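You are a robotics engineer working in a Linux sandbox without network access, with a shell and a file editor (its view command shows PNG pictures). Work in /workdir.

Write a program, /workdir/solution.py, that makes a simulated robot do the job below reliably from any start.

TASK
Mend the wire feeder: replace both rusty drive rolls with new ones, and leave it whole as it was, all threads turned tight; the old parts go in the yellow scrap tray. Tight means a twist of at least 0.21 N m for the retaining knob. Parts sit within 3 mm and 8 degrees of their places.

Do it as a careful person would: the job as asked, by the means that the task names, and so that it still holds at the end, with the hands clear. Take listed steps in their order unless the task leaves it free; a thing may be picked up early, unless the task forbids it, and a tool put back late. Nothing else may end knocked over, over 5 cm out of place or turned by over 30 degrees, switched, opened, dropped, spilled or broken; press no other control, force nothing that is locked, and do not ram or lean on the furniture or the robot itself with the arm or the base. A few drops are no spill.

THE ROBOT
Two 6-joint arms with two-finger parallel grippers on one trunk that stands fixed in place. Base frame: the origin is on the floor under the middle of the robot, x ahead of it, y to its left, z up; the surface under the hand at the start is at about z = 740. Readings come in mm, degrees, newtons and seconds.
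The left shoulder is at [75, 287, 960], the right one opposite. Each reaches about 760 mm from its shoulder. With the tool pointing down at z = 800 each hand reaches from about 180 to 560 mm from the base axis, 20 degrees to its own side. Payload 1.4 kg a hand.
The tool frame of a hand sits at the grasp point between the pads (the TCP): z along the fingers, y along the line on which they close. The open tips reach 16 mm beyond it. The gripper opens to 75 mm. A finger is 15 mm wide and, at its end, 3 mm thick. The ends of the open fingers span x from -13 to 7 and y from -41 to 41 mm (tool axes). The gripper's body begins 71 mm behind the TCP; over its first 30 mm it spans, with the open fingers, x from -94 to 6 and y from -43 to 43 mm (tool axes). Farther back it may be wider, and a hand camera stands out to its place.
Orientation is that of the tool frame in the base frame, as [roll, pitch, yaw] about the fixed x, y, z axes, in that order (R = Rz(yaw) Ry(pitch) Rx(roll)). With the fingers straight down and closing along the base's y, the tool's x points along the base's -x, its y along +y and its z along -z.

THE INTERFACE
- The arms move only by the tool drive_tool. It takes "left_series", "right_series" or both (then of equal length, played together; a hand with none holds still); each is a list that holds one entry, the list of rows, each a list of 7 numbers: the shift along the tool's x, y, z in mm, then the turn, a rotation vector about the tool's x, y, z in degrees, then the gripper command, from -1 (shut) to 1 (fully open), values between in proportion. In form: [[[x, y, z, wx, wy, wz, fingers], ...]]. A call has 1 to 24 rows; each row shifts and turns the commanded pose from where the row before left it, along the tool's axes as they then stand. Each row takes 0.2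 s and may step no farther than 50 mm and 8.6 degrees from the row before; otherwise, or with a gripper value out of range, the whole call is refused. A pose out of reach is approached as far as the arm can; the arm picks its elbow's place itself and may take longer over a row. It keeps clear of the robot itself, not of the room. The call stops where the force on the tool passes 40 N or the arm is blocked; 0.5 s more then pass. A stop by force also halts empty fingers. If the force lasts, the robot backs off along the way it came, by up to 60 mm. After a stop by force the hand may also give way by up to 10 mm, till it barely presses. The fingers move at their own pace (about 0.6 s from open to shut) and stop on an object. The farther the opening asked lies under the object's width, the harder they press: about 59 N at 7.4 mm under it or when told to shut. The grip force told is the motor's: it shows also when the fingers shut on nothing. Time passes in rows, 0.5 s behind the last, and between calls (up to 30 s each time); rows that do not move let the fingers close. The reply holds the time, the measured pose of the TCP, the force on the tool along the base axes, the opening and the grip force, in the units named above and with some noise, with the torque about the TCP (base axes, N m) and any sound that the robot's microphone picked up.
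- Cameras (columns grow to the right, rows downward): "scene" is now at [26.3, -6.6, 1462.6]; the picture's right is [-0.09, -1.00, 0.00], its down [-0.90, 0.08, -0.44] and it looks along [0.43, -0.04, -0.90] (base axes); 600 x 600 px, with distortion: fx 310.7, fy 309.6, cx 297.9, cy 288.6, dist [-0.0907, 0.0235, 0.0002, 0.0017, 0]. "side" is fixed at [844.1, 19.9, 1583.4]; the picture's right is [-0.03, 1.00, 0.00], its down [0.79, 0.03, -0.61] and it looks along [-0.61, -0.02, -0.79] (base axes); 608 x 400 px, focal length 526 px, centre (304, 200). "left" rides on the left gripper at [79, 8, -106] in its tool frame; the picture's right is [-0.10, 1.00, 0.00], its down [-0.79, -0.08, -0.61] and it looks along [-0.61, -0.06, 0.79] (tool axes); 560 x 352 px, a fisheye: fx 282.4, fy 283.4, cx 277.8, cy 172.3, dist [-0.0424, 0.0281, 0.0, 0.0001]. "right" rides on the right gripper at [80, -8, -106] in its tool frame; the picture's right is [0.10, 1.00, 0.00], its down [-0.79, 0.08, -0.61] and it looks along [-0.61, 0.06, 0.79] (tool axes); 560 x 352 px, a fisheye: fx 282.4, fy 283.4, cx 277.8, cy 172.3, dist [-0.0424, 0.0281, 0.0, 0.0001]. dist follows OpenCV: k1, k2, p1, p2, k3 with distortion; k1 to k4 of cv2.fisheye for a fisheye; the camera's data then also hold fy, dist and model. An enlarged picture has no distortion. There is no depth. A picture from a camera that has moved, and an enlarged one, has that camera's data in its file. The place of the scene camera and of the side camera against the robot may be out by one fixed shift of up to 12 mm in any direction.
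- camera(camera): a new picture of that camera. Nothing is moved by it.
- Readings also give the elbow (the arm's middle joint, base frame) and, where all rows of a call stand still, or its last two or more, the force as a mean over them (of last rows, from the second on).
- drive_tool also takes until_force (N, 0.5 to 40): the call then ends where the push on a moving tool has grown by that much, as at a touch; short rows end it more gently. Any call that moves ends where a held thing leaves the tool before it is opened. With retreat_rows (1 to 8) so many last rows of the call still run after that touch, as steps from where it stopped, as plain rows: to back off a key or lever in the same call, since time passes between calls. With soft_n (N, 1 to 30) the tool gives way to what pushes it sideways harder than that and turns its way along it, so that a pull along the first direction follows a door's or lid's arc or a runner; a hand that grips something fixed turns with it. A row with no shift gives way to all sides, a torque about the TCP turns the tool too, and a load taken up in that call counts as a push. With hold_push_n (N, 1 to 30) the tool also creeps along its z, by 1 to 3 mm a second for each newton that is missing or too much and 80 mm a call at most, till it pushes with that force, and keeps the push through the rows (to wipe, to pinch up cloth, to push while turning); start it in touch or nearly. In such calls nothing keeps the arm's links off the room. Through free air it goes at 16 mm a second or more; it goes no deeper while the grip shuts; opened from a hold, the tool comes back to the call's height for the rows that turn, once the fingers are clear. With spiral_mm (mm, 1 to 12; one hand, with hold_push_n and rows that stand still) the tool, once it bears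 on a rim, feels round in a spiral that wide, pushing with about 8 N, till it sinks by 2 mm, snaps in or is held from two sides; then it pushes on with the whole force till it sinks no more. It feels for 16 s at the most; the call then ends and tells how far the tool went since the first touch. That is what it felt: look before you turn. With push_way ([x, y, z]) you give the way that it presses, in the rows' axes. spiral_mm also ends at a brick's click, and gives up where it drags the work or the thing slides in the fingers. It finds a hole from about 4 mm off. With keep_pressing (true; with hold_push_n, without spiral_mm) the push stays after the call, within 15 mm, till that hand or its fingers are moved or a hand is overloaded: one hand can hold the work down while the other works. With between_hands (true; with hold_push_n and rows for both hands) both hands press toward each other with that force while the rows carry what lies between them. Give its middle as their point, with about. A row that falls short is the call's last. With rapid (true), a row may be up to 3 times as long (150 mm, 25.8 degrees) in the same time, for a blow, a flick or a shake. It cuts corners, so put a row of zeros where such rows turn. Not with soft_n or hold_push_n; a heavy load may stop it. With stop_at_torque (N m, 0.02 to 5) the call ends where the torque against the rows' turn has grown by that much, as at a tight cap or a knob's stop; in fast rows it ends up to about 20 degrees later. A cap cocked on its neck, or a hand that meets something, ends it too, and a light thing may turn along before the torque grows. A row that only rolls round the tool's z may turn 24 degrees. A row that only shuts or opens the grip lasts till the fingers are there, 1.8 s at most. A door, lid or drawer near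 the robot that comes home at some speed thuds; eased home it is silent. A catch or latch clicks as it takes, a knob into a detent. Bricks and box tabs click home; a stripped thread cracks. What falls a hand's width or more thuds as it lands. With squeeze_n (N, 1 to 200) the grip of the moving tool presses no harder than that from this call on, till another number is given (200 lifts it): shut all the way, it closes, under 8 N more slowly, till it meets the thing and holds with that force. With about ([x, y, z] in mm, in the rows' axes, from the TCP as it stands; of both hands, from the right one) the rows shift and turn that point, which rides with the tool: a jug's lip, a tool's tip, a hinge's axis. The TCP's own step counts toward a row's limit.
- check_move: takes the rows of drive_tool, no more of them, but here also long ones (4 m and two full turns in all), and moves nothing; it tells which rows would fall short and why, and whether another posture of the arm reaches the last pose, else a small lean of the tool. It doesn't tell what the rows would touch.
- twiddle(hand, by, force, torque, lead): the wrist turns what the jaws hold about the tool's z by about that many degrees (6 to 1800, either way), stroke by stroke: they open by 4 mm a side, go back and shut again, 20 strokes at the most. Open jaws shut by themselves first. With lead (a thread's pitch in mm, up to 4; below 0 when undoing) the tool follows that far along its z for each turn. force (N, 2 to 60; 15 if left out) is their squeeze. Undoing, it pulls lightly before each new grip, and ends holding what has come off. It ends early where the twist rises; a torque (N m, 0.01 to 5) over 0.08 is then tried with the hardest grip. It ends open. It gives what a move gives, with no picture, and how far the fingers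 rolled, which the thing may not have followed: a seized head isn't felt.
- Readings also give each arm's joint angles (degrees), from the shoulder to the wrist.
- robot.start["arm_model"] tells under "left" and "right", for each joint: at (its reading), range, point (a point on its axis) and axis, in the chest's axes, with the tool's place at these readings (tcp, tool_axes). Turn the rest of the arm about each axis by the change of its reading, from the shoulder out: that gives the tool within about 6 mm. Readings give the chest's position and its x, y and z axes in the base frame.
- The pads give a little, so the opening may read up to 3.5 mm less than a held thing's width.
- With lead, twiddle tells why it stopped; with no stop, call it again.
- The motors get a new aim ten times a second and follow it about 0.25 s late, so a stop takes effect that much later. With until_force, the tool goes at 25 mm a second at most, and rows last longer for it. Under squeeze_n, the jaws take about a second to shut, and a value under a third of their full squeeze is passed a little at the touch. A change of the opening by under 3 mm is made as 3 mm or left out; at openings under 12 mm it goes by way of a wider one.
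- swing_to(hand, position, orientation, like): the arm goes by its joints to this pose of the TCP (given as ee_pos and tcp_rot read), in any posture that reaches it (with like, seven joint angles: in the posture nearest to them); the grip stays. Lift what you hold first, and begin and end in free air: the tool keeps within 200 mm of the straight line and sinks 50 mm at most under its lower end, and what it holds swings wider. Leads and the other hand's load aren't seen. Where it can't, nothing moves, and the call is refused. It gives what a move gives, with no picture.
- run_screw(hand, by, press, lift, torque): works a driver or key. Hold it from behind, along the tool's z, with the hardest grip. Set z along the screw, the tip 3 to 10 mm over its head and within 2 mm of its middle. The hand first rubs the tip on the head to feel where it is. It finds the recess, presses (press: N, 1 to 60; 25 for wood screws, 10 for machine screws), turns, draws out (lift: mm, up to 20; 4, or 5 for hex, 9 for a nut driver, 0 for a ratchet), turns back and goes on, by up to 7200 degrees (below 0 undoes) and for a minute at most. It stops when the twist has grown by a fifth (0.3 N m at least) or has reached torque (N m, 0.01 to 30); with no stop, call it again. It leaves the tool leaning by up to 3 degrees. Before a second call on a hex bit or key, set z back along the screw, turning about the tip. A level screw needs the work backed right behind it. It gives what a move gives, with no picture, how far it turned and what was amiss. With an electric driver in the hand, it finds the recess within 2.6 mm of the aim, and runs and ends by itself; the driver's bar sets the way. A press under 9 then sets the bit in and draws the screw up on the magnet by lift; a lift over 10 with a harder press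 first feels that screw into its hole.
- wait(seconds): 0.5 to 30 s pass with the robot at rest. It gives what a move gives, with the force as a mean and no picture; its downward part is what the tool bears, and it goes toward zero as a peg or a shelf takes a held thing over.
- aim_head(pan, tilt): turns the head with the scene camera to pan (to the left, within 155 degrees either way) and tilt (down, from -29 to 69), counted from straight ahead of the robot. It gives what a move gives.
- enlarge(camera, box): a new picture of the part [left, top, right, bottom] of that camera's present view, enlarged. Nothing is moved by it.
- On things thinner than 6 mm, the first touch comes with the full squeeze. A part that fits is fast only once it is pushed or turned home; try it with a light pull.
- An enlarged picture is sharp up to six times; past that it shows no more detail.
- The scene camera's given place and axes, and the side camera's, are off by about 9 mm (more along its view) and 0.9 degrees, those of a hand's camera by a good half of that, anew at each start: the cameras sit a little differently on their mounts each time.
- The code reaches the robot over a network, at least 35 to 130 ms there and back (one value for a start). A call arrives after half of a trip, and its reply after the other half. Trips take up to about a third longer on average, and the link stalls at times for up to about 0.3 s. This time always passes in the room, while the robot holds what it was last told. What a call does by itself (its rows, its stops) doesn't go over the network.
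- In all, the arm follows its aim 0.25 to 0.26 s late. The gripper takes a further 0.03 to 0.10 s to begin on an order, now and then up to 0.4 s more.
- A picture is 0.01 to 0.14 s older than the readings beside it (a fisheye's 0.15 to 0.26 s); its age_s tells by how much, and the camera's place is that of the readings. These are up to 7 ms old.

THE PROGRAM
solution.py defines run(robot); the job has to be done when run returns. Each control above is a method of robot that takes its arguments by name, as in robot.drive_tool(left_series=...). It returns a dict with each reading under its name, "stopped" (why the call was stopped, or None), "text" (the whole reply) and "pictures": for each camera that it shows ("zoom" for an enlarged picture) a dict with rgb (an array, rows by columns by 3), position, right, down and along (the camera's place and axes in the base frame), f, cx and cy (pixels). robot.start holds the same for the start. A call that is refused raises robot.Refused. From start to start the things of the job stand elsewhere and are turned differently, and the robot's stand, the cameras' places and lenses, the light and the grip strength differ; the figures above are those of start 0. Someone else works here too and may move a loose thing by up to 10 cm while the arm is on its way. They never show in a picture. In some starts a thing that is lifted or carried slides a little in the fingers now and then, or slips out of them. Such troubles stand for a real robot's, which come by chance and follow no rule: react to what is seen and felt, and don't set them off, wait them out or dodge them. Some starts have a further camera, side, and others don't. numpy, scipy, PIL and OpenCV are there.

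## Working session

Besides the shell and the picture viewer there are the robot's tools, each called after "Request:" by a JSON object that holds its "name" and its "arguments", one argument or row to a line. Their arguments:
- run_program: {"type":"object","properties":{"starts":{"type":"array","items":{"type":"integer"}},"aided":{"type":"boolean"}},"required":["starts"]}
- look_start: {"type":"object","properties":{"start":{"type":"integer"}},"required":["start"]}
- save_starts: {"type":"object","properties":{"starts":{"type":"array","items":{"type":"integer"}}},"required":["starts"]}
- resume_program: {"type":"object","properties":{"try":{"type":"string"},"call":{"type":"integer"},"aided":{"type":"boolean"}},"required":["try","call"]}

Start 0 reads:
time: 0.0
left_ee_pos: [252.8, 102.8, 1031.6]
left_tcp_rot: [-179.4, 0.0, -179.9]
left_ft_force: [0.4, -0.3, 0.0]
left_ft_torque: [0.0, -0.01, -0.03]
left_width: 75.0
left_grasp_force: 0.0
left_joint angles: [39.5, 8.6, 0.0, 83.6, 87.5, 89.5, 39.6]
left_elbow: [106.0, 262.1, 1221.1]
right_ee_pos: [309.3, -128.2, 1002.4]
right_tcp_rot: [-179.8, 0.3, -179.8]
right_ft_force: [0.6, 0.1, 0.7]
right_ft_torque: [0.04, 0.0, 0.02]
right_width: 75.0
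right_grasp_force: 0.2
right_joint angles: [30.6, 15.0, 0.0, 82.4, 82.4, 90.3, 30.4]
right_elbow: [136.0, -254.9, 1214.9]
chest position: [-0.1, -0.1, 959.9]
chest axes: [[1.0, 0.0, 0.0], [0.0, 1.0, 0.0], [0.0, 0.0, 1.0]]
head pan, tilt: [-5.2, 64.1]
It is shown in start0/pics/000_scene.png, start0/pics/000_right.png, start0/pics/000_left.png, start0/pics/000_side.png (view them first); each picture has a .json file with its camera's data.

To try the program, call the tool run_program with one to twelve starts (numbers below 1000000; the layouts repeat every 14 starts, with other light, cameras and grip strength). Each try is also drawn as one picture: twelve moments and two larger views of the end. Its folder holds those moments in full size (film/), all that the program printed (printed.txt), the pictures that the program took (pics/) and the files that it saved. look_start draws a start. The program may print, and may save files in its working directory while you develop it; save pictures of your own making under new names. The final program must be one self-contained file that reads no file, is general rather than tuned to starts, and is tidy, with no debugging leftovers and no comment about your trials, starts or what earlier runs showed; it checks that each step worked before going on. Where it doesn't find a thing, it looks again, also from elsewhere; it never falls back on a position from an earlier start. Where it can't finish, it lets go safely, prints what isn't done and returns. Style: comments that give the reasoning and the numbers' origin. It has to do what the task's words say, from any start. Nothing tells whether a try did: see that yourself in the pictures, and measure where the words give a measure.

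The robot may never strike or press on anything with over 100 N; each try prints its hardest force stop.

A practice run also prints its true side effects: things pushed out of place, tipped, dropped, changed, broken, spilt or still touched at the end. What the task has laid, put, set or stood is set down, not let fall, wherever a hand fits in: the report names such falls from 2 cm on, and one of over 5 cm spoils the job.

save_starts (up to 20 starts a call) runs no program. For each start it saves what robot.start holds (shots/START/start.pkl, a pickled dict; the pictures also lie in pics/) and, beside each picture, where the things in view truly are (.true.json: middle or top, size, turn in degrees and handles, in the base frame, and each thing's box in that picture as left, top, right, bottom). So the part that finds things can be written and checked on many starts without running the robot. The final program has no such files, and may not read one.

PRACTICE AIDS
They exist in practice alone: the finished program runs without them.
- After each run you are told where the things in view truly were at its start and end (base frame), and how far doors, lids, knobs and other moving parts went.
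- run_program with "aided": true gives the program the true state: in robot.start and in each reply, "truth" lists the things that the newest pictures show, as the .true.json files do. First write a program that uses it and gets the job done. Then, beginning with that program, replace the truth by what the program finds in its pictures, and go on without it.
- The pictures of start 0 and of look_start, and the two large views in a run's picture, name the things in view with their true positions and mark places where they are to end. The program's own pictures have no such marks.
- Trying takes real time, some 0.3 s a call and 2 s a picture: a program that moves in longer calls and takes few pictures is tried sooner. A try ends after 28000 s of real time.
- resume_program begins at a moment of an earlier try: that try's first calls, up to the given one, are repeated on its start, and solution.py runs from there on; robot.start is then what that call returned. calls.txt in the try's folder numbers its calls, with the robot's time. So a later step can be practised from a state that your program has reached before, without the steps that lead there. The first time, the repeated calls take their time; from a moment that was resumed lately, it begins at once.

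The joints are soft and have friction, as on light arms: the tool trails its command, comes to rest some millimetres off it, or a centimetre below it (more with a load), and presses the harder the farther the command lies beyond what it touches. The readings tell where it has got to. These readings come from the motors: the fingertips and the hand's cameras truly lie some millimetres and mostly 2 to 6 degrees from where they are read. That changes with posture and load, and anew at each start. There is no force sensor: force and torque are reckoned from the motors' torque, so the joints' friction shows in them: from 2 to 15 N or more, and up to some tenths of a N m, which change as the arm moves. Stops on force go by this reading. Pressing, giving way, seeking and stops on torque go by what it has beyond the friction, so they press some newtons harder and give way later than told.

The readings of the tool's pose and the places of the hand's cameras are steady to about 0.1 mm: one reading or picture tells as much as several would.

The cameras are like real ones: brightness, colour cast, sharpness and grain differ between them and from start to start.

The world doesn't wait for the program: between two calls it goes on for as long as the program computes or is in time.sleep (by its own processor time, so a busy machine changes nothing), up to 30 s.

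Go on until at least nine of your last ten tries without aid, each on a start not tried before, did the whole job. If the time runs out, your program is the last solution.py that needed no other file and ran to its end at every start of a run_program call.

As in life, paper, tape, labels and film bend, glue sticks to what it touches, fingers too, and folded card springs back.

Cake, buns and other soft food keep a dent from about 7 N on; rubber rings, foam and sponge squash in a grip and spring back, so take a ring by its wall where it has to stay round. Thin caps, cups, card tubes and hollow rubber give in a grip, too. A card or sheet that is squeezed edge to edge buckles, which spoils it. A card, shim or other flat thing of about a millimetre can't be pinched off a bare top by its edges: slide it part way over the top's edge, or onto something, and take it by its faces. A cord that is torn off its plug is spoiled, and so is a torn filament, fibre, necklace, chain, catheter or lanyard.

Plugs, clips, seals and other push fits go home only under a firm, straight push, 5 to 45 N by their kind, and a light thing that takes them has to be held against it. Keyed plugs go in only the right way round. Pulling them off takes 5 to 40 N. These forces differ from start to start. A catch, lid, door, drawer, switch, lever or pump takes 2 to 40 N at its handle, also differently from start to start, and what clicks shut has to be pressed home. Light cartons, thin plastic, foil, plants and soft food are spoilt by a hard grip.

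```bash
cd /workdir; ls -laR . | head -50; cat start0/pics/*.json; nproc; free -g; python3 -c "import cv2, scipy, numpy; print(cv2.__version__, scipy.__version__, numpy.__version__)"
```

```text
.:
total 16
drwxr-xr-x  4 agent agent 4096 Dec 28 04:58 .
drwxr-xr-x 22 root  root  4096 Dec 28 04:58 ..
drwxr-xr-x  2 agent agent 4096 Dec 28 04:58 pics
drwxr-xr-x  3 agent agent 4096 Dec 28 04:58 start0

./pics:
total 8
drwxr-xr-x 2 agent agent 4096 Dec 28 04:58 .
drwxr-xr-x 4 agent agent 4096 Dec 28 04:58 ..

./start0:
total 12
drwxr-xr-x 3 agent agent 4096 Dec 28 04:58 .
drwxr-xr-x 4 agent agent 4096 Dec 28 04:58 ..
drwxr-xr-x 2 agent agent 4096 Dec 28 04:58 pics

./start0/pics:
total 1400
drwxr-xr-x 2 agent agent   4096 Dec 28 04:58 .
drwxr-xr-x 3 agent agent   4096 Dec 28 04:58 ..
-rw-r--r-- 1 agent agent    269 Jan  1  1970 000_left.json
-rw-r--r-- 1 agent agent 307986 Jan  1  1970 000_left.png
-rw-r--r-- 1 agent agent    270 Jan  1  1970 000_right.json
-rw-r--r-- 1 agent agent 243134 Jan  1  1970 000_right.png
-rw-r--r-- 1 agent agent    272 Jan  1  1970 000_scene.json
-rw-r--r-- 1 agent agent 469379 Jan  1  1970 000_scene.png
-rw-r--r-- 1 agent agent    195 Jan  1  1970 000_side.json
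-rw-r--r-- 1 agent agent 380914 Jan  1  1970 000_side.png
{"position": [173.0, 111.1, 1136.7], "right": [0.0943, 0.9955, -0.0104], "down": [0.7873, -0.0682, 0.6127], "along": [0.6092, -0.066, -0.7902], "f": 282.4, "cx": 277.8, "cy": 172.3, "fy": 283.4, "dist": [-0.0424, 0.0281, 0.0, 0.0001], "model": "fisheye", "age_s": 0.19}{"position": [228.4, -135.8, 1109.7], "right": [-0.1022, 0.9947, -0.0045], "down": [0.7827, 0.0832, 0.6169], "along": [0.614, 0.0596, -0.7871], "f": 282.4, "cx": 277.8, "cy": 172.3, "fy": 283.4, "dist": [-0.0424, 0.0281, 0.0, 0.0001], "model": "fisheye", "age_s": 0.214}{"position": [26.3, -6.6, 1462.6], "right": [-0.0908, -0.9959, 0.0], "down": [-0.896, 0.0817, -0.4365], "along": [0.4347, -0.0396, -0.8997], "f": 310.7, "cx": 297.9, "cy": 288.6, "fy": 309.6, "dist": [-0.0907, 0.0235, 0.0002, 0.0017, 0], "model": "radial", "age_s": 0.025}{"position": [844.1, 19.9, 1583.4], "right": [-0.0339, 0.9994, 0.0], "down": [0.7924, 0.0269, -0.6095], "along": [-0.6091, -0.0207, -0.7928], "f": 526.0, "cx": 304.0, "cy": 200.0, "age_s": 0.025}2
               total        used        free      shared  buff/cache   available
Mem:               3           0           3           0           0           3
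Swap:              0           0           0
4.12.0 1.16.1 2.3.5
```

View /workdir/start0/pics/000_scene.png

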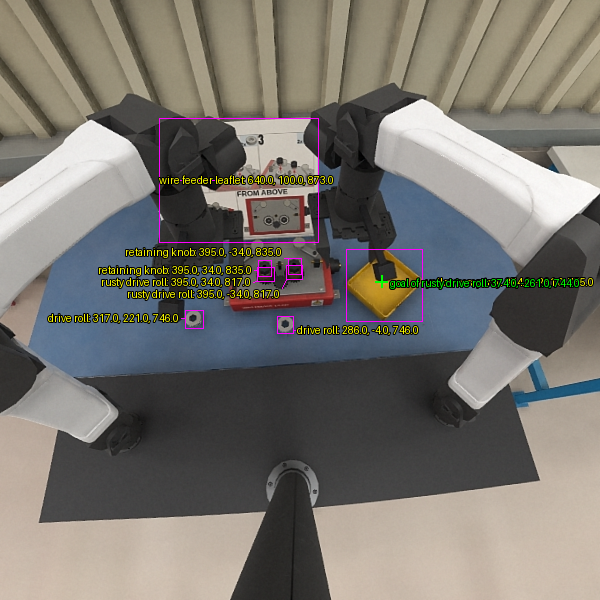

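View /workdir/start0/pics/000_right.png

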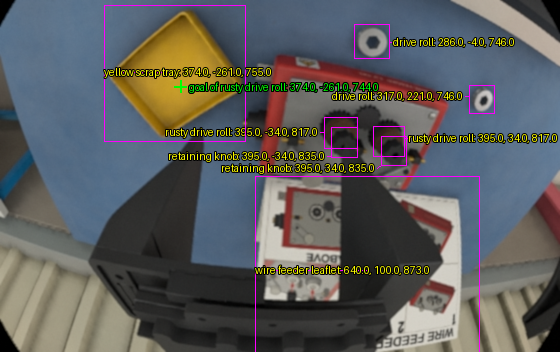

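View /workdir/start0/pics/000_left.png

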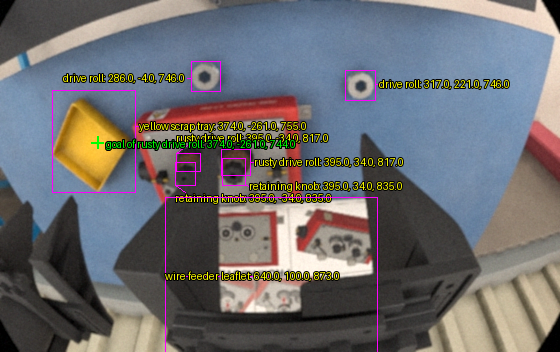

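View /workdir/start0/pics/000_side.png

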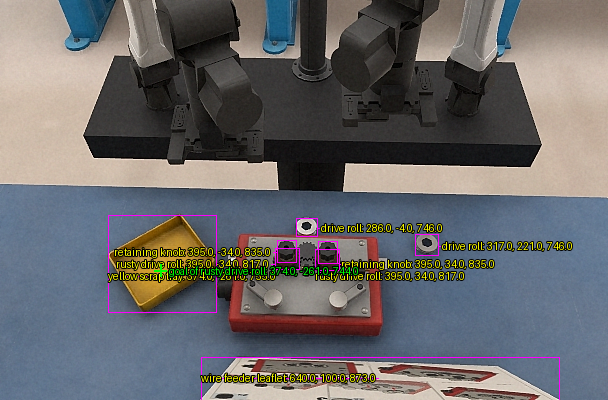

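Request:
{"name": "save_starts", "arguments": {
  "starts": [0,1,2,3,4,5,6,7,8,9,10,11,12,13]
}}

```text
shots/0: start.pkl, pics/000_scene.true.json, pics/000_right.true.json, pics/000_left.true.json, pics/000_side.true.json
shots/1: start.pkl, pics/000_scene.true.json, pics/000_right.true.json, pics/000_left.true.json, pics/000_side.true.json
shots/2: start.pkl, pics/000_scene.true.json, pics/000_right.true.json, pics/000_left.true.json, pics/000_side.true.json
shots/3: start.pkl, pics/000_scene.true.json, pics/000_right.true.json, pics/000_left.true.json, pics/000_side.true.json
shots/4: start.pkl, pics/000_scene.true.json, pics/000_right.true.json, pics/000_left.true.json, pics/000_side.true.json
shots/5: start.pkl, pics/000_scene.true.json, pics/000_right.true.json, pics/000_left.true.json, pics/000_side.true.json
shots/6: start.pkl, pics/000_scene.true.json, pics/000_right.true.json, pics/000_left.true.json, pics/000_side.true.json
shots/7: start.pkl, pics/000_scene.true.json, pics/000_right.true.json, pics/000_left.true.json, pics/000_side.true.json
shots/8: start.pkl, pics/000_scene.true.json, pics/000_right.true.json, pics/000_left.true.json, pics/000_side.true.json
shots/9: start.pkl, pics/000_scene.true.json, pics/000_right.true.json, pics/000_left.true.json, pics/000_side.true.json
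shots/10: start.pkl, pics/000_scene.true.json, pics/000_right.true.json, pics/000_left.true.json, pics/000_side.true.json
shots/11: start.pkl, pics/000_scene.true.json, pics/000_right.true.json, pics/000_left.true.json, pics/000_side.true.json
shots/12: start.pkl, pics/000_scene.true.json, pics/000_right.true.json, pics/000_left.true.json, pics/000_side.true.json
shots/13: start.pkl, pics/000_scene.true.json, pics/000_right.true.json, pics/000_left.true.json, pics/000_side.true.json
```

```bash
cd /workdir; ls shots/0 shots/0/pics; cat shots/0/pics/000_scene.true.json; echo; python3 -c "
import pickle
s=pickle.load(open('shots/0/start.pkl','rb'))
for k,v in s.items():
    if k=='pictures':
        for c,p in v.items(): print(c,{a:(b if a!='rgb' else b.shape) for a,b in p.items()})
    else: print(k,':',v)
"
```

```text
shots/0:
pics
start.pkl

shots/0/pics:
000_left.json
000_left.png
000_left.true.json
000_right.json
000_right.png
000_right.true.json
000_scene.json
000_scene.png
000_scene.true.json
000_side.json
000_side.png
000_side.true.json
{"time_s": 0.0, "things": [{"name": "drive roll", "centre": [317.0, 221.0, 746.0], "size": [40.0, 40.0, 12.0], "yaw": 124.0, "tilt": 0, "foot_top_z": [740.0, 752.0], "box": [185, 310, 203, 328]}, {"name": "drive roll", "centre": [286.0, -4.0, 746.0], "size": [40.0, 40.0, 12.0], "yaw": -72.0, "tilt": 0, "foot_top_z": [740.0, 752.0], "box": [277, 316, 293, 333]}, {"name": "retaining knob", "centre": [395.0, 34.0, 835.0], "size": [29.0, 29.0, 24.0], "yaw": -90.0, "tilt": 0, "foot_top_z": [823.0, 847.0], "box": [258, 260, 271, 276]}, {"name": "retaining knob", "centre": [395.0, -34.0, 835.0], "size": [29.0, 29.0, 24.0], "yaw": -90.0, "tilt": 0, "foot_top_z": [823.0, 847.0], "box": [288, 258, 301, 274]}, {"name": "rusty drive roll", "centre":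 [395.0, 34.0, 817.0], "size": [40.0, 40.0, 12.0], "yaw": -90.0, "tilt": 0, "foot_top_z": [811.0, 823.0], "box": [257, 267, 274, 281]}, {"name": "rusty drive roll", "centre": [395.0, -34.0, 817.0], "size": [40.0, 40.0, 12.0], "yaw": -90.0, "tilt": 0, "foot_top_z": [811.0, 823.0], "box": [286, 265, 302, 279]}, {"name": "feeder scrap", "top": [374.0, -261.0, 744.0], "size": [144.0, 124.0], "yaw": -51.0}, {"name": "yellow scrap tray", "centre": [374.0, -261.0, 755.0], "size": [150.0, 130.0, 30.0], "yaw": -51.0, "tilt": 0, "foot_top_z": [740.0, 770.0], "box": [346, 249, 422, 321]}, {"name": "wire feeder leaflet", "centre": [640.0, 100.0, 873.0], "size": [420.0, 193.0, 265.0], "yaw": -90.0, "tilt": 0, "foot_top_z": [740.0, 1005.0], "box": [159, 118, 318, 242]}]}
stopped : None
text : time: 0.0
left_ee_pos: [252.8, 102.8, 1031.6]
left_tcp_rot: [-179.4, 0.0, -179.9]
left_ft_force: [0.4, -0.3, 0.0]
left_ft_torque: [0.0, -0.01, -0.03]
left_width: 75.0
left_grasp_force: 0.0
left_joint angles: [39.5, 8.6, 0.0, 83.6, 87.5, 89.5, 39.6]
left_elbow: [106.0, 262.1, 1221.1]
right_ee_pos: [309.3, -128.2, 1002.4]
right_tcp_rot: [-179.8, 0.3, -179.8]
right_ft_force: [0.6, 0.1, 0.7]
right_ft_torque: [0.04, 0.0, 0.02]
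right_width: 75.0
right_grasp_force: 0.2
right_joint angles: [30.6, 15.0, 0.0, 82.4, 82.4, 90.3, 30.4]
right_elbow: [136.0, -254.9, 1214.9]
chest position: [-0.1, -0.1, 959.9]
chest axes: [[1.0, 0.0, 0.0], [0.0, 1.0, 0.0], [0.0, 0.0, 1.0]]
head pan, tilt: [-5.2, 64.1]
time : 0.0
left_ee_pos : [252.8, 102.8, 1031.6]
left_tcp_rot : [-179.4, 0.0, -179.9]
left_ft_force : [0.4, -0.3, 0.0]
left_ft_torque : [0.0, -0.01, -0.03]
left_width : 75.0
left_grasp_force : 0.0
left_joint angles : [39.5, 8.6, 0.0, 83.6, 87.5, 89.5, 39.6]
left_elbow : [106.0, 262.1, 1221.1]
right_ee_pos : [309.3, -128.2, 1002.4]
right_tcp_rot : [-179.8, 0.3, -179.8]
right_ft_force : [0.6, 0.1, 0.7]
right_ft_torque : [0.04, 0.0, 0.02]
right_width : 75.0
right_grasp_force : 0.2
right_joint angles : [30.6, 15.0, 0.0, 82.4, 82.4, 90.3, 30.4]
right_elbow : [136.0, -254.9, 1214.9]
chest position : [-0.1, -0.1, 959.9]
chest axes : [[1.0, 0.0, 0.0], [0.0, 1.0, 0.0], [0.0, 0.0, 1.0]]
head pan, tilt : [-5.2, 64.1]
scene {'position': array([  26.3,   -6.6, 1462.6]), 'right': array([-0.0908, -0.9959,  0.    ]), 'down': array([-0.896 ,  0.0817, -0.4365]), 'along': array([ 0.4347, -0.0396, -0.8997]), 'f': 310.7, 'cx': 297.9, 'cy': 288.6, 'fy': 309.6, 'dist': array([-0.0907,  0.0235,  0.0002,  0.0017,  0.    ]), 'model': 'radial', 'age_s': 0.025, 'rgb': (600, 600, 3)}
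right {'position': array([ 228.4, -135.8, 1109.7]), 'right': array([-0.1022,  0.9947, -0.0045]), 'down': array([0.7827, 0.0832, 0.6169]), 'along': array([ 0.614 ,  0.0596, -0.7871]), 'f': 282.4, 'cx': 277.8, 'cy': 172.3, 'fy': 283.4, 'dist': array([-0.0424,  0.0281,  0.    ,  0.0001]), 'model': 'fisheye', 'age_s': 0.214, 'rgb': (352, 560, 3)}
left {'position': array([ 173. ,  111.1, 1136.7]), 'right': array([ 0.0943,  0.9955, -0.0104]), 'down': array([ 0.7873, -0.0682,  0.6127]), 'along': array([ 0.6092, -0.066 , -0.7902]), 'f': 282.4, 'cx': 277.8, 'cy': 172.3, 'fy': 283.4, 'dist': array([-0.0424,  0.0281,  0.    ,  0.0001]), 'model': 'fisheye', 'age_s': 0.19, 'rgb': (352, 560, 3)}
side {'position': array([ 844.1,   19.9, 1583.4]), 'right': array([-0.0339,  0.9994,  0.    ]), 'down': array([ 0.7924,  0.0269, -0.6095]), 'along': array([-0.6091, -0.0207, -0.7928]), 'f': 526.0, 'cx': 304.0, 'cy': 200.0, 'age_s': 0.025, 'rgb': (400, 608, 3)}
arm_model : {'left': {'at': [39.53, 8.6, 0.01, 83.55, 87.49, 89.54, 39.61], 'range': [[-148.0, 173.0], [-88.0, 118.0], [0.0, 0.0], [2.0, 175.0], [-88.0, 88.0], [2.0, 178.0], [-118.0, 118.0]], 'point': [[60.0, 300.0, -40.9], [75.4, 287.3, 0.0], [75.4, 287.3, 0.0], [105.9, 262.1, 261.0], [296.5, 104.9, 311.8], [327.3, 79.4, 238.0], [296.8, 104.2, 202.5]], 'axis': [[0.0, 0.0, -1.0], [0.6364, 0.7713, 0.0], [0.0, 0.0, 0.0], [0.6364, 0.7713, 0.0], [0.6364, 0.7713, 0.0], [0.7713, -0.6364, 0.0062], [0.0003, 0.0102, 0.9999]], 'slides': [False, False, False, False, False, False, False], 'tcp': [252.8, 102.8, 71.5], 'tool_axes': [[-1.0, -0.0015, 0.0003], [-0.0015, 0.9999, -0.0102], [-0.0003, -0.0102, -0.9999]]}, 'right': {'at': [30.56, 15.0, 0.0, 82.39, 82.42, 90.34, 30.38], 'range': [[-148.0, 173.0], [-88.0, 118.0], [0.0, 0.0], [2.0, 175.0], [-88.0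, 88.0], [2.0, 178.0], [-118.0, 118.0]], 'point': [[60.0, -300.0, -40.9], [77.2, -289.8, 0.0], [77.2, -289.8, 0.0], [136.0, -255.1, 255.0], [351.9, -127.6, 283.0], [386.1, -107.4, 209.1], [352.3, -127.6, 173.7]], 'axis': [[0.0, 0.0, 1.0], [-0.5085, 0.8611, 0.0], [0.0, 0.0, 0.0], [-0.5085, 0.8611, 0.0], [-0.5085, 0.8611, 0.0], [-0.8611, -0.5085, -0.0033], [0.0059, -0.0035, -1.0]], 'slides': [False, False, False, False, False, False, False], 'tcp': [309.1, -128.2, 42.4], 'tool_axes': [[-1.0, -0.0032, -0.0059], [-0.0032, 1.0, -0.0035], [0.0059, -0.0035, -1.0]]}}
```

```bash
cd /workdir; python3 -c "
import json,pickle
for i in range(14):
    s=pickle.load(open(f'shots/{i}/start.pkl','rb'))
    print(i, list(s['pictures']), s['left_ee_pos'], s['right_ee_pos'], s['chest position'] if 'chest position' in s else '', s.get('head pan, tilt'))
    t=json.load(open(f'shots/{i}/pics/000_scene.true.json'))
    for o in (t if isinstance(t,list) else t['things']):
        print('   ',{k:v for k,v in o.items() if k!='box'})
"
```

```text
0 ['scene', 'right', 'left', 'side'] [252.8, 102.8, 1031.6] [309.3, -128.2, 1002.4] [-0.1, -0.1, 959.9] [-5.2, 64.1]
    {'name': 'drive roll', 'centre': [317.0, 221.0, 746.0], 'size': [40.0, 40.0, 12.0], 'yaw': 124.0, 'tilt': 0, 'foot_top_z': [740.0, 752.0]}
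    {'name': 'drive roll', 'centre': [286.0, -4.0, 746.0], 'size': [40.0, 40.0, 12.0], 'yaw': -72.0, 'tilt': 0, 'foot_top_z': [740.0, 752.0]}
    {'name': 'retaining knob', 'centre': [395.0, 34.0, 835.0], 'size': [29.0, 29.0, 24.0], 'yaw': -90.0, 'tilt': 0, 'foot_top_z': [823.0, 847.0]}
    {'name': 'retaining knob', 'centre': [395.0, -34.0, 835.0], 'size': [29.0, 29.0, 24.0], 'yaw': -90.0, 'tilt': 0, 'foot_top_z': [823.0, 847.0]}
    {'name': 'rusty drive roll', 'centre': [395.0, 34.0, 817.0], 'size': [40.0, 40.0, 12.0], 'yaw': -90.0, 'tilt': 0, 'foot_top_z': [811.0, 823.0]}
    {'name': 'rusty drive roll', 'centre': [395.0, -34.0, 817.0], 'size': [40.0, 40.0, 12.0], 'yaw': -90.0, 'tilt': 0, 'foot_top_z': [811.0, 823.0]}
    {'name': 'feeder scrap', 'top': [374.0, -261.0, 744.0], 'size': [144.0, 124.0], 'yaw': -51.0}
    {'name': 'yellow scrap tray', 'centre': [374.0, -261.0, 755.0], 'size': [150.0, 130.0, 30.0], 'yaw': -51.0, 'tilt': 0, 'foot_top_z': [740.0, 770.0]}
    {'name': 'wire feeder leaflet', 'centre': [640.0, 100.0, 873.0], 'size': [420.0, 193.0, 265.0], 'yaw': -90.0, 'tilt': 0, 'foot_top_z': [740.0, 1005.0]}
1 ['scene', 'right', 'left', 'side'] [295.5, 156.2, 1002.2] [258.2, -92.7, 1002.2] [-0.0, -0.0, 960.0] [-0.7, 59.9]
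    {'name': 'drive roll', 'centre': [338.0, 324.0, 746.0], 'size': [40.0, 40.0, 12.0], 'yaw': 126.0, 'tilt': 0, 'foot_top_z': [740.0, 752.0]}
    {'name': 'drive roll', 'centre': [504.0, 192.0, 746.0], 'size': [40.0, 40.0, 12.0], 'yaw': -140.0, 'tilt': 0, 'foot_top_z': [740.0, 752.0]}
    {'name': 'retaining knob', 'centre': [445.0, 34.0, 835.0], 'size': [29.0, 29.0, 24.0], 'yaw': -90.0, 'tilt': 0, 'foot_top_z': [823.0, 847.0]}
    {'name': 'retaining knob', 'centre': [445.0, -34.0, 835.0], 'size': [29.0, 29.0, 24.0], 'yaw': -90.0, 'tilt': 0, 'foot_top_z': [823.0, 847.0]}
    {'name': 'rusty drive roll', 'centre': [445.0, 34.0, 817.0], 'size': [40.0, 40.0, 12.0], 'yaw': -90.0, 'tilt': 0, 'foot_top_z': [811.0, 823.0]}
    {'name': 'rusty drive roll', 'centre': [445.0, -34.0, 817.0], 'size': [40.0, 40.0, 12.0], 'yaw': -90.0, 'tilt': 0, 'foot_top_z': [811.0, 823.0]}
    {'name': 'feeder scrap', 'top': [510.0, -286.0, 744.0], 'size': [144.0, 124.0], 'yaw': -85.0}
    {'name': 'yellow scrap tray', 'centre': [510.0, -286.0, 755.0], 'size': [150.0, 130.0, 30.0], 'yaw': -85.0, 'tilt': 0, 'foot_top_z': [740.0, 770.0]}
2 ['scene', 'right', 'left', 'side'] [254.4, 96.3, 1002.4] [308.8, -128.5, 1002.6] [0.1, -0.1, 960.0] [-1.5, 58.5]
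    {'name': 'drive roll', 'centre': [524.0, 145.0, 746.0], 'size': [40.0, 40.0, 12.0], 'yaw': -157.0, 'tilt': 0, 'foot_top_z': [740.0, 752.0]}
    {'name': 'drive roll', 'centre': [393.0, 276.0, 746.0], 'size': [40.0, 40.0, 12.0], 'yaw': 56.0, 'tilt': 0, 'foot_top_z': [740.0, 752.0]}
    {'name': 'retaining knob', 'centre': [495.0, 34.0, 835.0], 'size': [29.0, 29.0, 24.0], 'yaw': -90.0, 'tilt': 0, 'foot_top_z': [823.0, 847.0]}
    {'name': 'retaining knob', 'centre': [495.0, -34.0, 835.0], 'size': [29.0, 29.0, 24.0], 'yaw': -90.0, 'tilt': 0, 'foot_top_z': [823.0, 847.0]}
    {'name': 'rusty drive roll', 'centre': [495.0, 34.0, 817.0], 'size': [40.0, 40.0, 12.0], 'yaw': -90.0, 'tilt': 0, 'foot_top_z': [811.0, 823.0]}
    {'name': 'rusty drive roll', 'centre': [495.0, -34.0, 817.0], 'size': [40.0, 40.0, 12.0], 'yaw': -90.0, 'tilt': 0, 'foot_top_z': [811.0, 823.0]}
    {'name': 'feeder scrap', 'top': [446.0, -227.0, 744.0], 'size': [144.0, 124.0], 'yaw': -101.0}
    {'name': 'yellow scrap tray', 'centre': [446.0, -227.0, 755.0], 'size': [150.0, 130.0, 30.0], 'yaw': -101.0, 'tilt': 0, 'foot_top_z': [740.0, 770.0]}
3 ['scene', 'right', 'left', 'side'] [311.1, 141.1, 1026.8] [256.8, -95.6, 1002.2] [-0.1, 0.0, 960.1] [-3.3, 61.9]
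    {'name': 'drive roll', 'centre': [454.0, 254.0, 746.0], 'size': [40.0, 40.0, 12.0], 'yaw': -27.0, 'tilt': 0, 'foot_top_z': [740.0, 752.0]}
    {'name': 'drive roll', 'centre': [343.0, 14.0, 746.0], 'size': [40.0, 40.0, 12.0], 'yaw': 109.0, 'tilt': 0, 'foot_top_z': [740.0, 752.0]}
    {'name': 'retaining knob', 'centre': [445.0, 84.0, 835.0], 'size': [29.0, 29.0, 24.0], 'yaw': -90.0, 'tilt': 0, 'foot_top_z': [823.0, 847.0]}
    {'name': 'retaining knob', 'centre': [445.0, 16.0, 835.0], 'size': [29.0, 29.0, 24.0], 'yaw': -90.0, 'tilt': 0, 'foot_top_z': [823.0, 847.0]}
    {'name': 'rusty drive roll', 'centre': [445.0, 84.0, 817.0], 'size': [40.0, 40.0, 12.0], 'yaw': -90.0, 'tilt': 0, 'foot_top_z': [811.0, 823.0]}
    {'name': 'rusty drive roll', 'centre': [445.0, 16.0, 817.0], 'size': [40.0, 40.0, 12.0], 'yaw': -90.0, 'tilt': 0, 'foot_top_z': [811.0, 823.0]}
    {'name': 'feeder scrap', 'top': [364.0, -262.0, 744.0], 'size': [144.0, 124.0], 'yaw': -72.0}
    {'name': 'yellow scrap tray', 'centre': [364.0, -262.0, 755.0], 'size': [150.0, 130.0, 30.0], 'yaw': -72.0, 'tilt': 0, 'foot_top_z': [740.0, 770.0]}
    {'name': 'wire feeder leaflet', 'centre': [675.0, 99.0, 873.0], 'size': [420.0, 193.0, 265.0], 'yaw': -84.0, 'tilt': 0, 'foot_top_z': [740.0, 1005.0]}
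4 ['scene', 'right', 'left', 'side'] [310.2, 285.5, 1002.0] [270.8, -20.2, 1002.7] [-0.1, 0.1, 960.0] [8.1, 57.9]
    {'name': 'drive roll', 'centre': [525.0, 265.0, 746.0], 'size': [40.0, 40.0, 12.0], 'yaw': 154.0, 'tilt': 0, 'foot_top_z': [740.0, 752.0]}
    {'name': 'drive roll', 'centre': [550.0, 382.0, 746.0], 'size': [40.0, 40.0, 12.0], 'yaw': -79.0, 'tilt': 0, 'foot_top_z': [740.0, 752.0]}
    {'name': 'retaining knob', 'centre': [495.0, 134.0, 835.0], 'size': [29.0, 29.0, 24.0], 'yaw': -90.0, 'tilt': 0, 'foot_top_z': [823.0, 847.0]}
    {'name': 'retaining knob', 'centre': [495.0, 66.0, 835.0], 'size': [29.0, 29.0, 24.0], 'yaw': -90.0, 'tilt': 0, 'foot_top_z': [823.0, 847.0]}
    {'name': 'rusty drive roll', 'centre': [495.0, 134.0, 817.0], 'size': [40.0, 40.0, 12.0], 'yaw': -90.0, 'tilt': 0, 'foot_top_z': [811.0, 823.0]}
    {'name': 'rusty drive roll', 'centre': [495.0, 66.0, 817.0], 'size': [40.0, 40.0, 12.0], 'yaw': -90.0, 'tilt': 0, 'foot_top_z': [811.0, 823.0]}
    {'name': 'feeder scrap', 'top': [476.0, -163.0, 744.0], 'size': [144.0, 124.0], 'yaw': -102.0}
    {'name': 'yellow scrap tray', 'centre': [476.0, -163.0, 755.0], 'size': [150.0, 130.0, 30.0], 'yaw': -102.0, 'tilt': 0, 'foot_top_z': [740.0, 770.0]}
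5 ['scene', 'right', 'left', 'side'] [321.8, 269.3, 1001.9] [265.6, -58.9, 1002.5] [0.0, -0.0, 960.1] [0.5, 68.8]
    {'name': 'drive roll', 'centre': [500.0, 369.0, 746.0], 'size': [40.0, 40.0, 12.0], 'yaw': -92.0, 'tilt': 0, 'foot_top_z': [740.0, 752.0]}
    {'name': 'drive roll', 'centre': [313.0, 266.0, 746.0], 'size': [40.0, 40.0, 12.0], 'yaw': 85.0, 'tilt': 0, 'foot_top_z': [740.0, 752.0]}
    {'name': 'retaining knob', 'centre': [395.0, 84.0, 835.0], 'size': [29.0, 29.0, 24.0], 'yaw': -90.0, 'tilt': 0, 'foot_top_z': [823.0, 847.0]}
    {'name': 'retaining knob', 'centre': [395.0, 16.0, 835.0], 'size': [29.0, 29.0, 24.0], 'yaw': -90.0, 'tilt': 0, 'foot_top_z': [823.0, 847.0]}
    {'name': 'rusty drive roll', 'centre': [395.0, 84.0, 817.0], 'size': [40.0, 40.0, 12.0], 'yaw': -90.0, 'tilt': 0, 'foot_top_z': [811.0, 823.0]}
    {'name': 'rusty drive roll', 'centre': [395.0, 16.0, 817.0], 'size': [40.0, 40.0, 12.0], 'yaw': -90.0, 'tilt': 0, 'foot_top_z': [811.0, 823.0]}
    {'name': 'feeder scrap', 'top': [329.0, -214.0, 744.0], 'size': [144.0, 124.0], 'yaw': -119.0}
    {'name': 'yellow scrap tray', 'centre': [329.0, -214.0, 755.0], 'size': [150.0, 130.0, 30.0], 'yaw': -119.0, 'tilt': 0, 'foot_top_z': [740.0, 770.0]}
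    {'name': 'wire feeder leaflet', 'centre': [619.0, -22.0, 873.0], 'size': [420.0, 193.0, 265.0], 'yaw': -102.0, 'tilt': 0, 'foot_top_z': [740.0, 1005.0]}
6 ['scene', 'right', 'left', 'side'] [328.6, 221.1, 1002.6] [270.6, -27.1, 1002.6] [-0.1, -0.0, 959.9] [4.1, 60.8]
    {'name': 'drive roll', 'centre': [323.0, 57.0, 746.0], 'size': [40.0, 40.0, 12.0], 'yaw': 125.0, 'tilt': 0, 'foot_top_z': [740.0, 752.0]}
    {'name': 'drive roll', 'centre': [548.0, 437.0, 746.0], 'size': [40.0, 40.0, 12.0], 'yaw': 79.0, 'tilt': 0, 'foot_top_z': [740.0, 752.0]}
    {'name': 'retaining knob', 'centre': [445.0, 134.0, 835.0], 'size': [29.0, 29.0, 24.0], 'yaw': -90.0, 'tilt': 0, 'foot_top_z': [823.0, 847.0]}
    {'name': 'retaining knob', 'centre': [445.0, 66.0, 835.0], 'size': [29.0, 29.0, 24.0], 'yaw': -90.0, 'tilt': 0, 'foot_top_z': [823.0, 847.0]}
    {'name': 'rusty drive roll', 'centre': [445.0, 134.0, 817.0], 'size': [40.0, 40.0, 12.0], 'yaw': -90.0, 'tilt': 0, 'foot_top_z': [811.0, 823.0]}
    {'name': 'rusty drive roll', 'centre': [445.0, 66.0, 817.0], 'size': [40.0, 40.0, 12.0], 'yaw': -90.0, 'tilt': 0, 'foot_top_z': [811.0, 823.0]}
    {'name': 'feeder scrap', 'top': [397.0, -158.0, 744.0], 'size': [144.0, 124.0], 'yaw': -103.0}
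    {'name': 'yellow scrap tray', 'centre': [397.0, -158.0, 755.0], 'size': [150.0, 130.0, 30.0], 'yaw': -103.0, 'tilt': 0, 'foot_top_z': [740.0, 770.0]}
    {'name': 'wire feeder leaflet', 'centre': [695.0, 190.0, 873.0], 'size': [420.0, 193.0, 265.0], 'yaw': -89.0, 'tilt': 0, 'foot_top_z': [740.0, 1005.0]}
7 ['scene', 'right', 'left', 'side'] [257.0, 97.8, 1002.1] [287.4, -171.3, 1002.5] [0.1, 0.0, 960.0] [-11.5, 61.4]
    {'name': 'drive roll', 'centre': [239.0, 115.0, 746.0], 'size': [40.0, 40.0, 12.0], 'yaw': 164.0, 'tilt': 0, 'foot_top_z': [740.0, 752.0]}
    {'name': 'drive roll', 'centre': [244.0, 234.0, 746.0], 'size': [40.0, 40.0, 12.0], 'yaw': 37.0, 'tilt': 0, 'foot_top_z': [740.0, 752.0]}
    {'name': 'retaining knob', 'centre': [345.0, -16.0, 835.0], 'size': [29.0, 29.0, 24.0], 'yaw': -90.0, 'tilt': 0, 'foot_top_z': [823.0, 847.0]}
    {'name': 'retaining knob', 'centre': [345.0, -84.0, 835.0], 'size': [29.0, 29.0, 24.0], 'yaw': -90.0, 'tilt': 0, 'foot_top_z': [823.0, 847.0]}
    {'name': 'rusty drive roll', 'centre': [345.0, -16.0, 817.0], 'size': [40.0, 40.0, 12.0], 'yaw': -90.0, 'tilt': 0, 'foot_top_z': [811.0, 823.0]}
    {'name': 'rusty drive roll', 'centre': [345.0, -84.0, 817.0], 'size': [40.0, 40.0, 12.0], 'yaw': -90.0, 'tilt': 0, 'foot_top_z': [811.0, 823.0]}
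    {'name': 'feeder scrap', 'top': [292.0, -318.0, 744.0], 'size': [144.0, 124.0], 'yaw': -62.0}
    {'name': 'yellow scrap tray', 'centre': [292.0, -318.0, 755.0], 'size': [150.0, 130.0, 30.0], 'yaw': -62.0, 'tilt': 0, 'foot_top_z': [740.0, 770.0]}
    {'name': 'wire feeder leaflet', 'centre': [593.0, 13.0, 873.0], 'size': [420.0, 193.0, 265.0], 'yaw': -77.0, 'tilt': 0, 'foot_top_z': [740.0, 1005.0]}
8 ['scene', 'right', 'left', 'side'] [307.7, 132.5, 1002.5] [300.0, -143.8, 1001.9] [0.1, 0.1, 960.0] [-23.6, 68.8]
    {'name': 'drive roll', 'centre': [414.0, 156.0, 746.0], 'size': [40.0, 40.0, 12.0], 'yaw': -131.0, 'tilt': 0, 'foot_top_z': [740.0, 752.0]}
    {'name': 'drive roll', 'centre': [228.0, 92.0, 746.0], 'size': [40.0, 40.0, 12.0], 'yaw': -58.0, 'tilt': 0, 'foot_top_z': [740.0, 752.0]}
    {'name': 'retaining knob', 'centre': [345.0, 34.0, 835.0], 'size': [29.0, 29.0, 24.0], 'yaw': -90.0, 'tilt': 0, 'foot_top_z': [823.0, 847.0]}
    {'name': 'retaining knob', 'centre': [345.0, -34.0, 835.0], 'size': [29.0, 29.0, 24.0], 'yaw': -90.0, 'tilt': 0, 'foot_top_z': [823.0, 847.0]}
    {'name': 'rusty drive roll', 'centre': [345.0, 34.0, 817.0], 'size': [40.0, 40.0, 12.0], 'yaw': -90.0, 'tilt': 0, 'foot_top_z': [811.0, 823.0]}
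    {'name': 'rusty drive roll', 'centre': [345.0, -34.0, 817.0], 'size': [40.0, 40.0, 12.0], 'yaw': -90.0, 'tilt': 0, 'foot_top_z': [811.0, 823.0]}
    {'name': 'feeder scrap', 'top': [327.0, -331.0, 744.0], 'size': [144.0, 124.0], 'yaw': -86.0}
    {'name': 'yellow scrap tray', 'centre': [327.0, -331.0, 755.0], 'size': [150.0, 130.0, 30.0], 'yaw': -86.0, 'tilt': 0, 'foot_top_z': [740.0, 770.0]}
    {'name': 'wire feeder leaflet', 'centre': [612.0, 74.0, 873.0], 'size': [420.0, 193.0, 265.0], 'yaw': -83.0, 'tilt': 0, 'foot_top_z': [740.0, 1005.0]}
9 ['scene', 'right', 'left', 'side'] [257.8, 299.7, 1001.2] [397.0, -303.8, 884.1] [0.1, -0.0, 960.3] [7.0, 68.8]
    {'name': 'drive roll', 'centre': [387.0, 270.0, 746.0], 'size': [40.0, 40.0, 12.0], 'yaw': 171.0, 'tilt': 0, 'foot_top_z': [740.0, 752.0]}
    {'name': 'drive roll', 'centre': [251.0, 384.0, 746.0], 'size': [40.0, 40.0, 12.0], 'yaw': 38.0, 'tilt': 0, 'foot_top_z': [740.0, 752.0]}
    {'name': 'retaining knob', 'centre': [345.0, 134.0, 835.0], 'size': [29.0, 29.0, 24.0], 'yaw': -90.0, 'tilt': 0, 'foot_top_z': [823.0, 847.0]}
    {'name': 'retaining knob', 'centre': [345.0, 66.0, 835.0], 'size': [29.0, 29.0, 24.0], 'yaw': -90.0, 'tilt': 0, 'foot_top_z': [823.0, 847.0]}
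    {'name': 'rusty drive roll', 'centre': [345.0, 134.0, 817.0], 'size': [40.0, 40.0, 12.0], 'yaw': -90.0, 'tilt': 0, 'foot_top_z': [811.0, 823.0]}
    {'name': 'rusty drive roll', 'centre': [345.0, 66.0, 817.0], 'size': [40.0, 40.0, 12.0], 'yaw': -90.0, 'tilt': 0, 'foot_top_z': [811.0, 823.0]}
    {'name': 'feeder scrap', 'top': [246.0, -158.0, 744.0], 'size': [144.0, 124.0], 'yaw': -83.0}
    {'name': 'yellow scrap tray', 'centre': [246.0, -158.0, 755.0], 'size': [150.0, 130.0, 30.0], 'yaw': -83.0, 'tilt': 0, 'foot_top_z': [740.0, 770.0]}
    {'name': 'wire feeder leaflet', 'centre': [582.0, 7.0, 873.0], 'size': [420.0, 193.0, 265.0], 'yaw': -105.0, 'tilt': 0, 'foot_top_z': [740.0, 1005.0]}
10 ['scene', 'right', 'left', 'side'] [317.7, 236.0, 1002.2] [271.4, -18.6, 1002.9] [-0.0, 0.0, 960.0] [9.6, 64.1]
    {'name': 'drive roll', 'centre': [450.0, 338.0, 746.0], 'size': [40.0, 40.0, 12.0], 'yaw': -140.0, 'tilt': 0, 'foot_top_z': [740.0, 752.0]}
    {'name': 'drive roll', 'centre': [279.0, 345.0, 746.0], 'size': [40.0, 40.0, 12.0], 'yaw': -131.0, 'tilt': 0, 'foot_top_z': [740.0, 752.0]}
    {'name': 'retaining knob', 'centre': [395.0, 134.0, 835.0], 'size': [29.0, 29.0, 24.0], 'yaw': -90.0, 'tilt': 0, 'foot_top_z': [823.0, 847.0]}
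    {'name': 'retaining knob', 'centre': [395.0, 66.0, 835.0], 'size': [29.0, 29.0, 24.0], 'yaw': -90.0, 'tilt': 0, 'foot_top_z': [823.0, 847.0]}
    {'name': 'rusty drive roll', 'centre': [395.0, 134.0, 817.0], 'size': [40.0, 40.0, 12.0], 'yaw': -90.0, 'tilt': 0, 'foot_top_z': [811.0, 823.0]}
    {'name': 'rusty drive roll', 'centre': [395.0, 66.0, 817.0], 'size': [40.0, 40.0, 12.0], 'yaw': -90.0, 'tilt': 0, 'foot_top_z': [811.0, 823.0]}
    {'name': 'feeder scrap', 'top': [338.0, -197.0, 744.0], 'size': [144.0, 124.0], 'yaw': -78.0}
    {'name': 'yellow scrap tray', 'centre': [338.0, -197.0, 755.0], 'size': [150.0, 130.0, 30.0], 'yaw': -78.0, 'tilt': 0, 'foot_top_z': [740.0, 770.0]}
    {'name': 'wire feeder leaflet', 'centre': [691.0, 195.0, 873.0], 'size': [420.0, 193.0, 265.0], 'yaw': -94.0, 'tilt': 0, 'foot_top_z': [740.0, 1005.0]}
11 ['scene', 'right', 'left', 'side'] [266.4, 63.4, 1002.9] [284.6, -173.7, 1024.2] [0.0, 0.2, 960.1] [-19.8, 63.3]
    {'name': 'drive roll', 'centre': [427.0, 115.0, 746.0], 'size': [40.0, 40.0, 12.0], 'yaw': -130.0, 'tilt': 0, 'foot_top_z': [740.0, 752.0]}
    {'name': 'drive roll', 'centre': [337.0, 167.0, 746.0], 'size': [40.0, 40.0, 12.0], 'yaw': 124.0, 'tilt': 0, 'foot_top_z': [740.0, 752.0]}
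    {'name': 'retaining knob', 'centre': [445.0, -66.0, 835.0], 'size': [29.0, 29.0, 24.0], 'yaw': -90.0, 'tilt': 0, 'foot_top_z': [823.0, 847.0]}
    {'name': 'retaining knob', 'centre': [445.0, -134.0, 835.0], 'size': [29.0, 29.0, 24.0], 'yaw': -90.0, 'tilt': 0, 'foot_top_z': [823.0, 847.0]}
    {'name': 'rusty drive roll', 'centre': [445.0, -66.0, 817.0], 'size': [40.0, 40.0, 12.0], 'yaw': -90.0, 'tilt': 0, 'foot_top_z': [811.0, 823.0]}
    {'name': 'rusty drive roll', 'centre': [445.0, -134.0, 817.0], 'size': [40.0, 40.0, 12.0], 'yaw': -90.0, 'tilt': 0, 'foot_top_z': [811.0, 823.0]}
    {'name': 'feeder scrap', 'top': [426.0, -428.0, 744.0], 'size': [144.0, 124.0], 'yaw': -106.0}
    {'name': 'yellow scrap tray', 'centre': [426.0, -428.0, 755.0], 'size': [150.0, 130.0, 30.0], 'yaw': -106.0, 'tilt': 0, 'foot_top_z': [740.0, 770.0]}
12 ['scene', 'right', 'left', 'side'] [292.9, 160.9, 1002.4] [311.2, -121.9, 1002.3] [-0.0, 0.1, 960.0] [-10.9, 62.7]
    {'name': 'drive roll', 'centre': [363.0, 211.0, 746.0], 'size': [40.0, 40.0, 12.0], 'yaw': 42.0, 'tilt': 0, 'foot_top_z': [740.0, 752.0]}
    {'name': 'drive roll', 'centre': [492.0, 155.0, 746.0], 'size': [40.0, 40.0, 12.0], 'yaw': -58.0, 'tilt': 0, 'foot_top_z': [740.0, 752.0]}
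    {'name': 'retaining knob', 'centre': [445.0, 34.0, 835.0], 'size': [29.0, 29.0, 24.0], 'yaw': -90.0, 'tilt': 0, 'foot_top_z': [823.0, 847.0]}
    {'name': 'retaining knob', 'centre': [445.0, -34.0, 835.0], 'size': [29.0, 29.0, 24.0], 'yaw': -90.0, 'tilt': 0, 'foot_top_z': [823.0, 847.0]}
    {'name': 'rusty drive roll', 'centre': [445.0, 34.0, 817.0], 'size': [40.0, 40.0, 12.0], 'yaw': -90.0, 'tilt': 0, 'foot_top_z': [811.0, 823.0]}
    {'name': 'rusty drive roll', 'centre': [445.0, -34.0, 817.0], 'size': [40.0, 40.0, 12.0], 'yaw': -90.0, 'tilt': 0, 'foot_top_z': [811.0, 823.0]}
    {'name': 'feeder scrap', 'top': [424.0, -306.0, 744.0], 'size': [144.0, 124.0], 'yaw': -65.0}
    {'name': 'yellow scrap tray', 'centre': [424.0, -306.0, 755.0], 'size': [150.0, 130.0, 30.0], 'yaw': -65.0, 'tilt': 0, 'foot_top_z': [740.0, 770.0]}
13 ['scene', 'right', 'left', 'side'] [272.1, 30.4, 1003.7] [282.6, -177.8, 1002.1] [-0.1, 0.1, 960.0] [-22.3, 62.0]
    {'name': 'drive roll', 'centre': [474.0, 139.0, 746.0], 'size': [40.0, 40.0, 12.0], 'yaw': -17.0, 'tilt': 0, 'foot_top_z': [740.0, 752.0]}
    {'name': 'drive roll', 'centre': [320.0, 47.0, 746.0], 'size': [40.0, 40.0, 12.0], 'yaw': -105.0, 'tilt': 0, 'foot_top_z': [740.0, 752.0]}
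    {'name': 'retaining knob', 'centre': [445.0, -66.0, 835.0], 'size': [29.0, 29.0, 24.0], 'yaw': -90.0, 'tilt': 0, 'foot_top_z': [823.0, 847.0]}
    {'name': 'retaining knob', 'centre': [445.0, -134.0, 835.0], 'size': [29.0, 29.0, 24.0], 'yaw': -90.0, 'tilt': 0, 'foot_top_z': [823.0, 847.0]}
    {'name': 'rusty drive roll', 'centre': [445.0, -66.0, 817.0], 'size': [40.0, 40.0, 12.0], 'yaw': -90.0, 'tilt': 0, 'foot_top_z': [811.0, 823.0]}
    {'name': 'rusty drive roll', 'centre': [445.0, -134.0, 817.0], 'size': [40.0, 40.0, 12.0], 'yaw': -90.0, 'tilt': 0, 'foot_top_z': [811.0, 823.0]}
    {'name': 'feeder scrap', 'top': [434.0, -425.0, 744.0], 'size': [144.0, 124.0], 'yaw': -58.0}
    {'name': 'yellow scrap tray', 'centre': [434.0, -425.0, 755.0], 'size': [150.0, 130.0, 30.0], 'yaw': -58.0, 'tilt': 0, 'foot_top_z': [740.0, 770.0]}
```

```bash
cd /workdir; python3 -c "
import cv2,numpy as np
for cam in ['scene','side']:
    ims=[cv2.imread(f'shots/{i}/pics/000_{cam}.png') for i in range(14)]
    if cam=='scene':
        ims=[im[50:450,50:550] for im in ims]
    h,w=ims[0].shape[:2]
    ims+= [np.zeros_like(ims[0])]*2
    for k in range(2):
        sub=ims[k*8:(k+1)*8]
        M=np.vstack([np.hstack(sub[r*4:(r+1)*4]) for r in range(2)])
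        cv2.imwrite(f'pics/all_{cam}_{k}.png',M)
"
```

```text
(no output)
```

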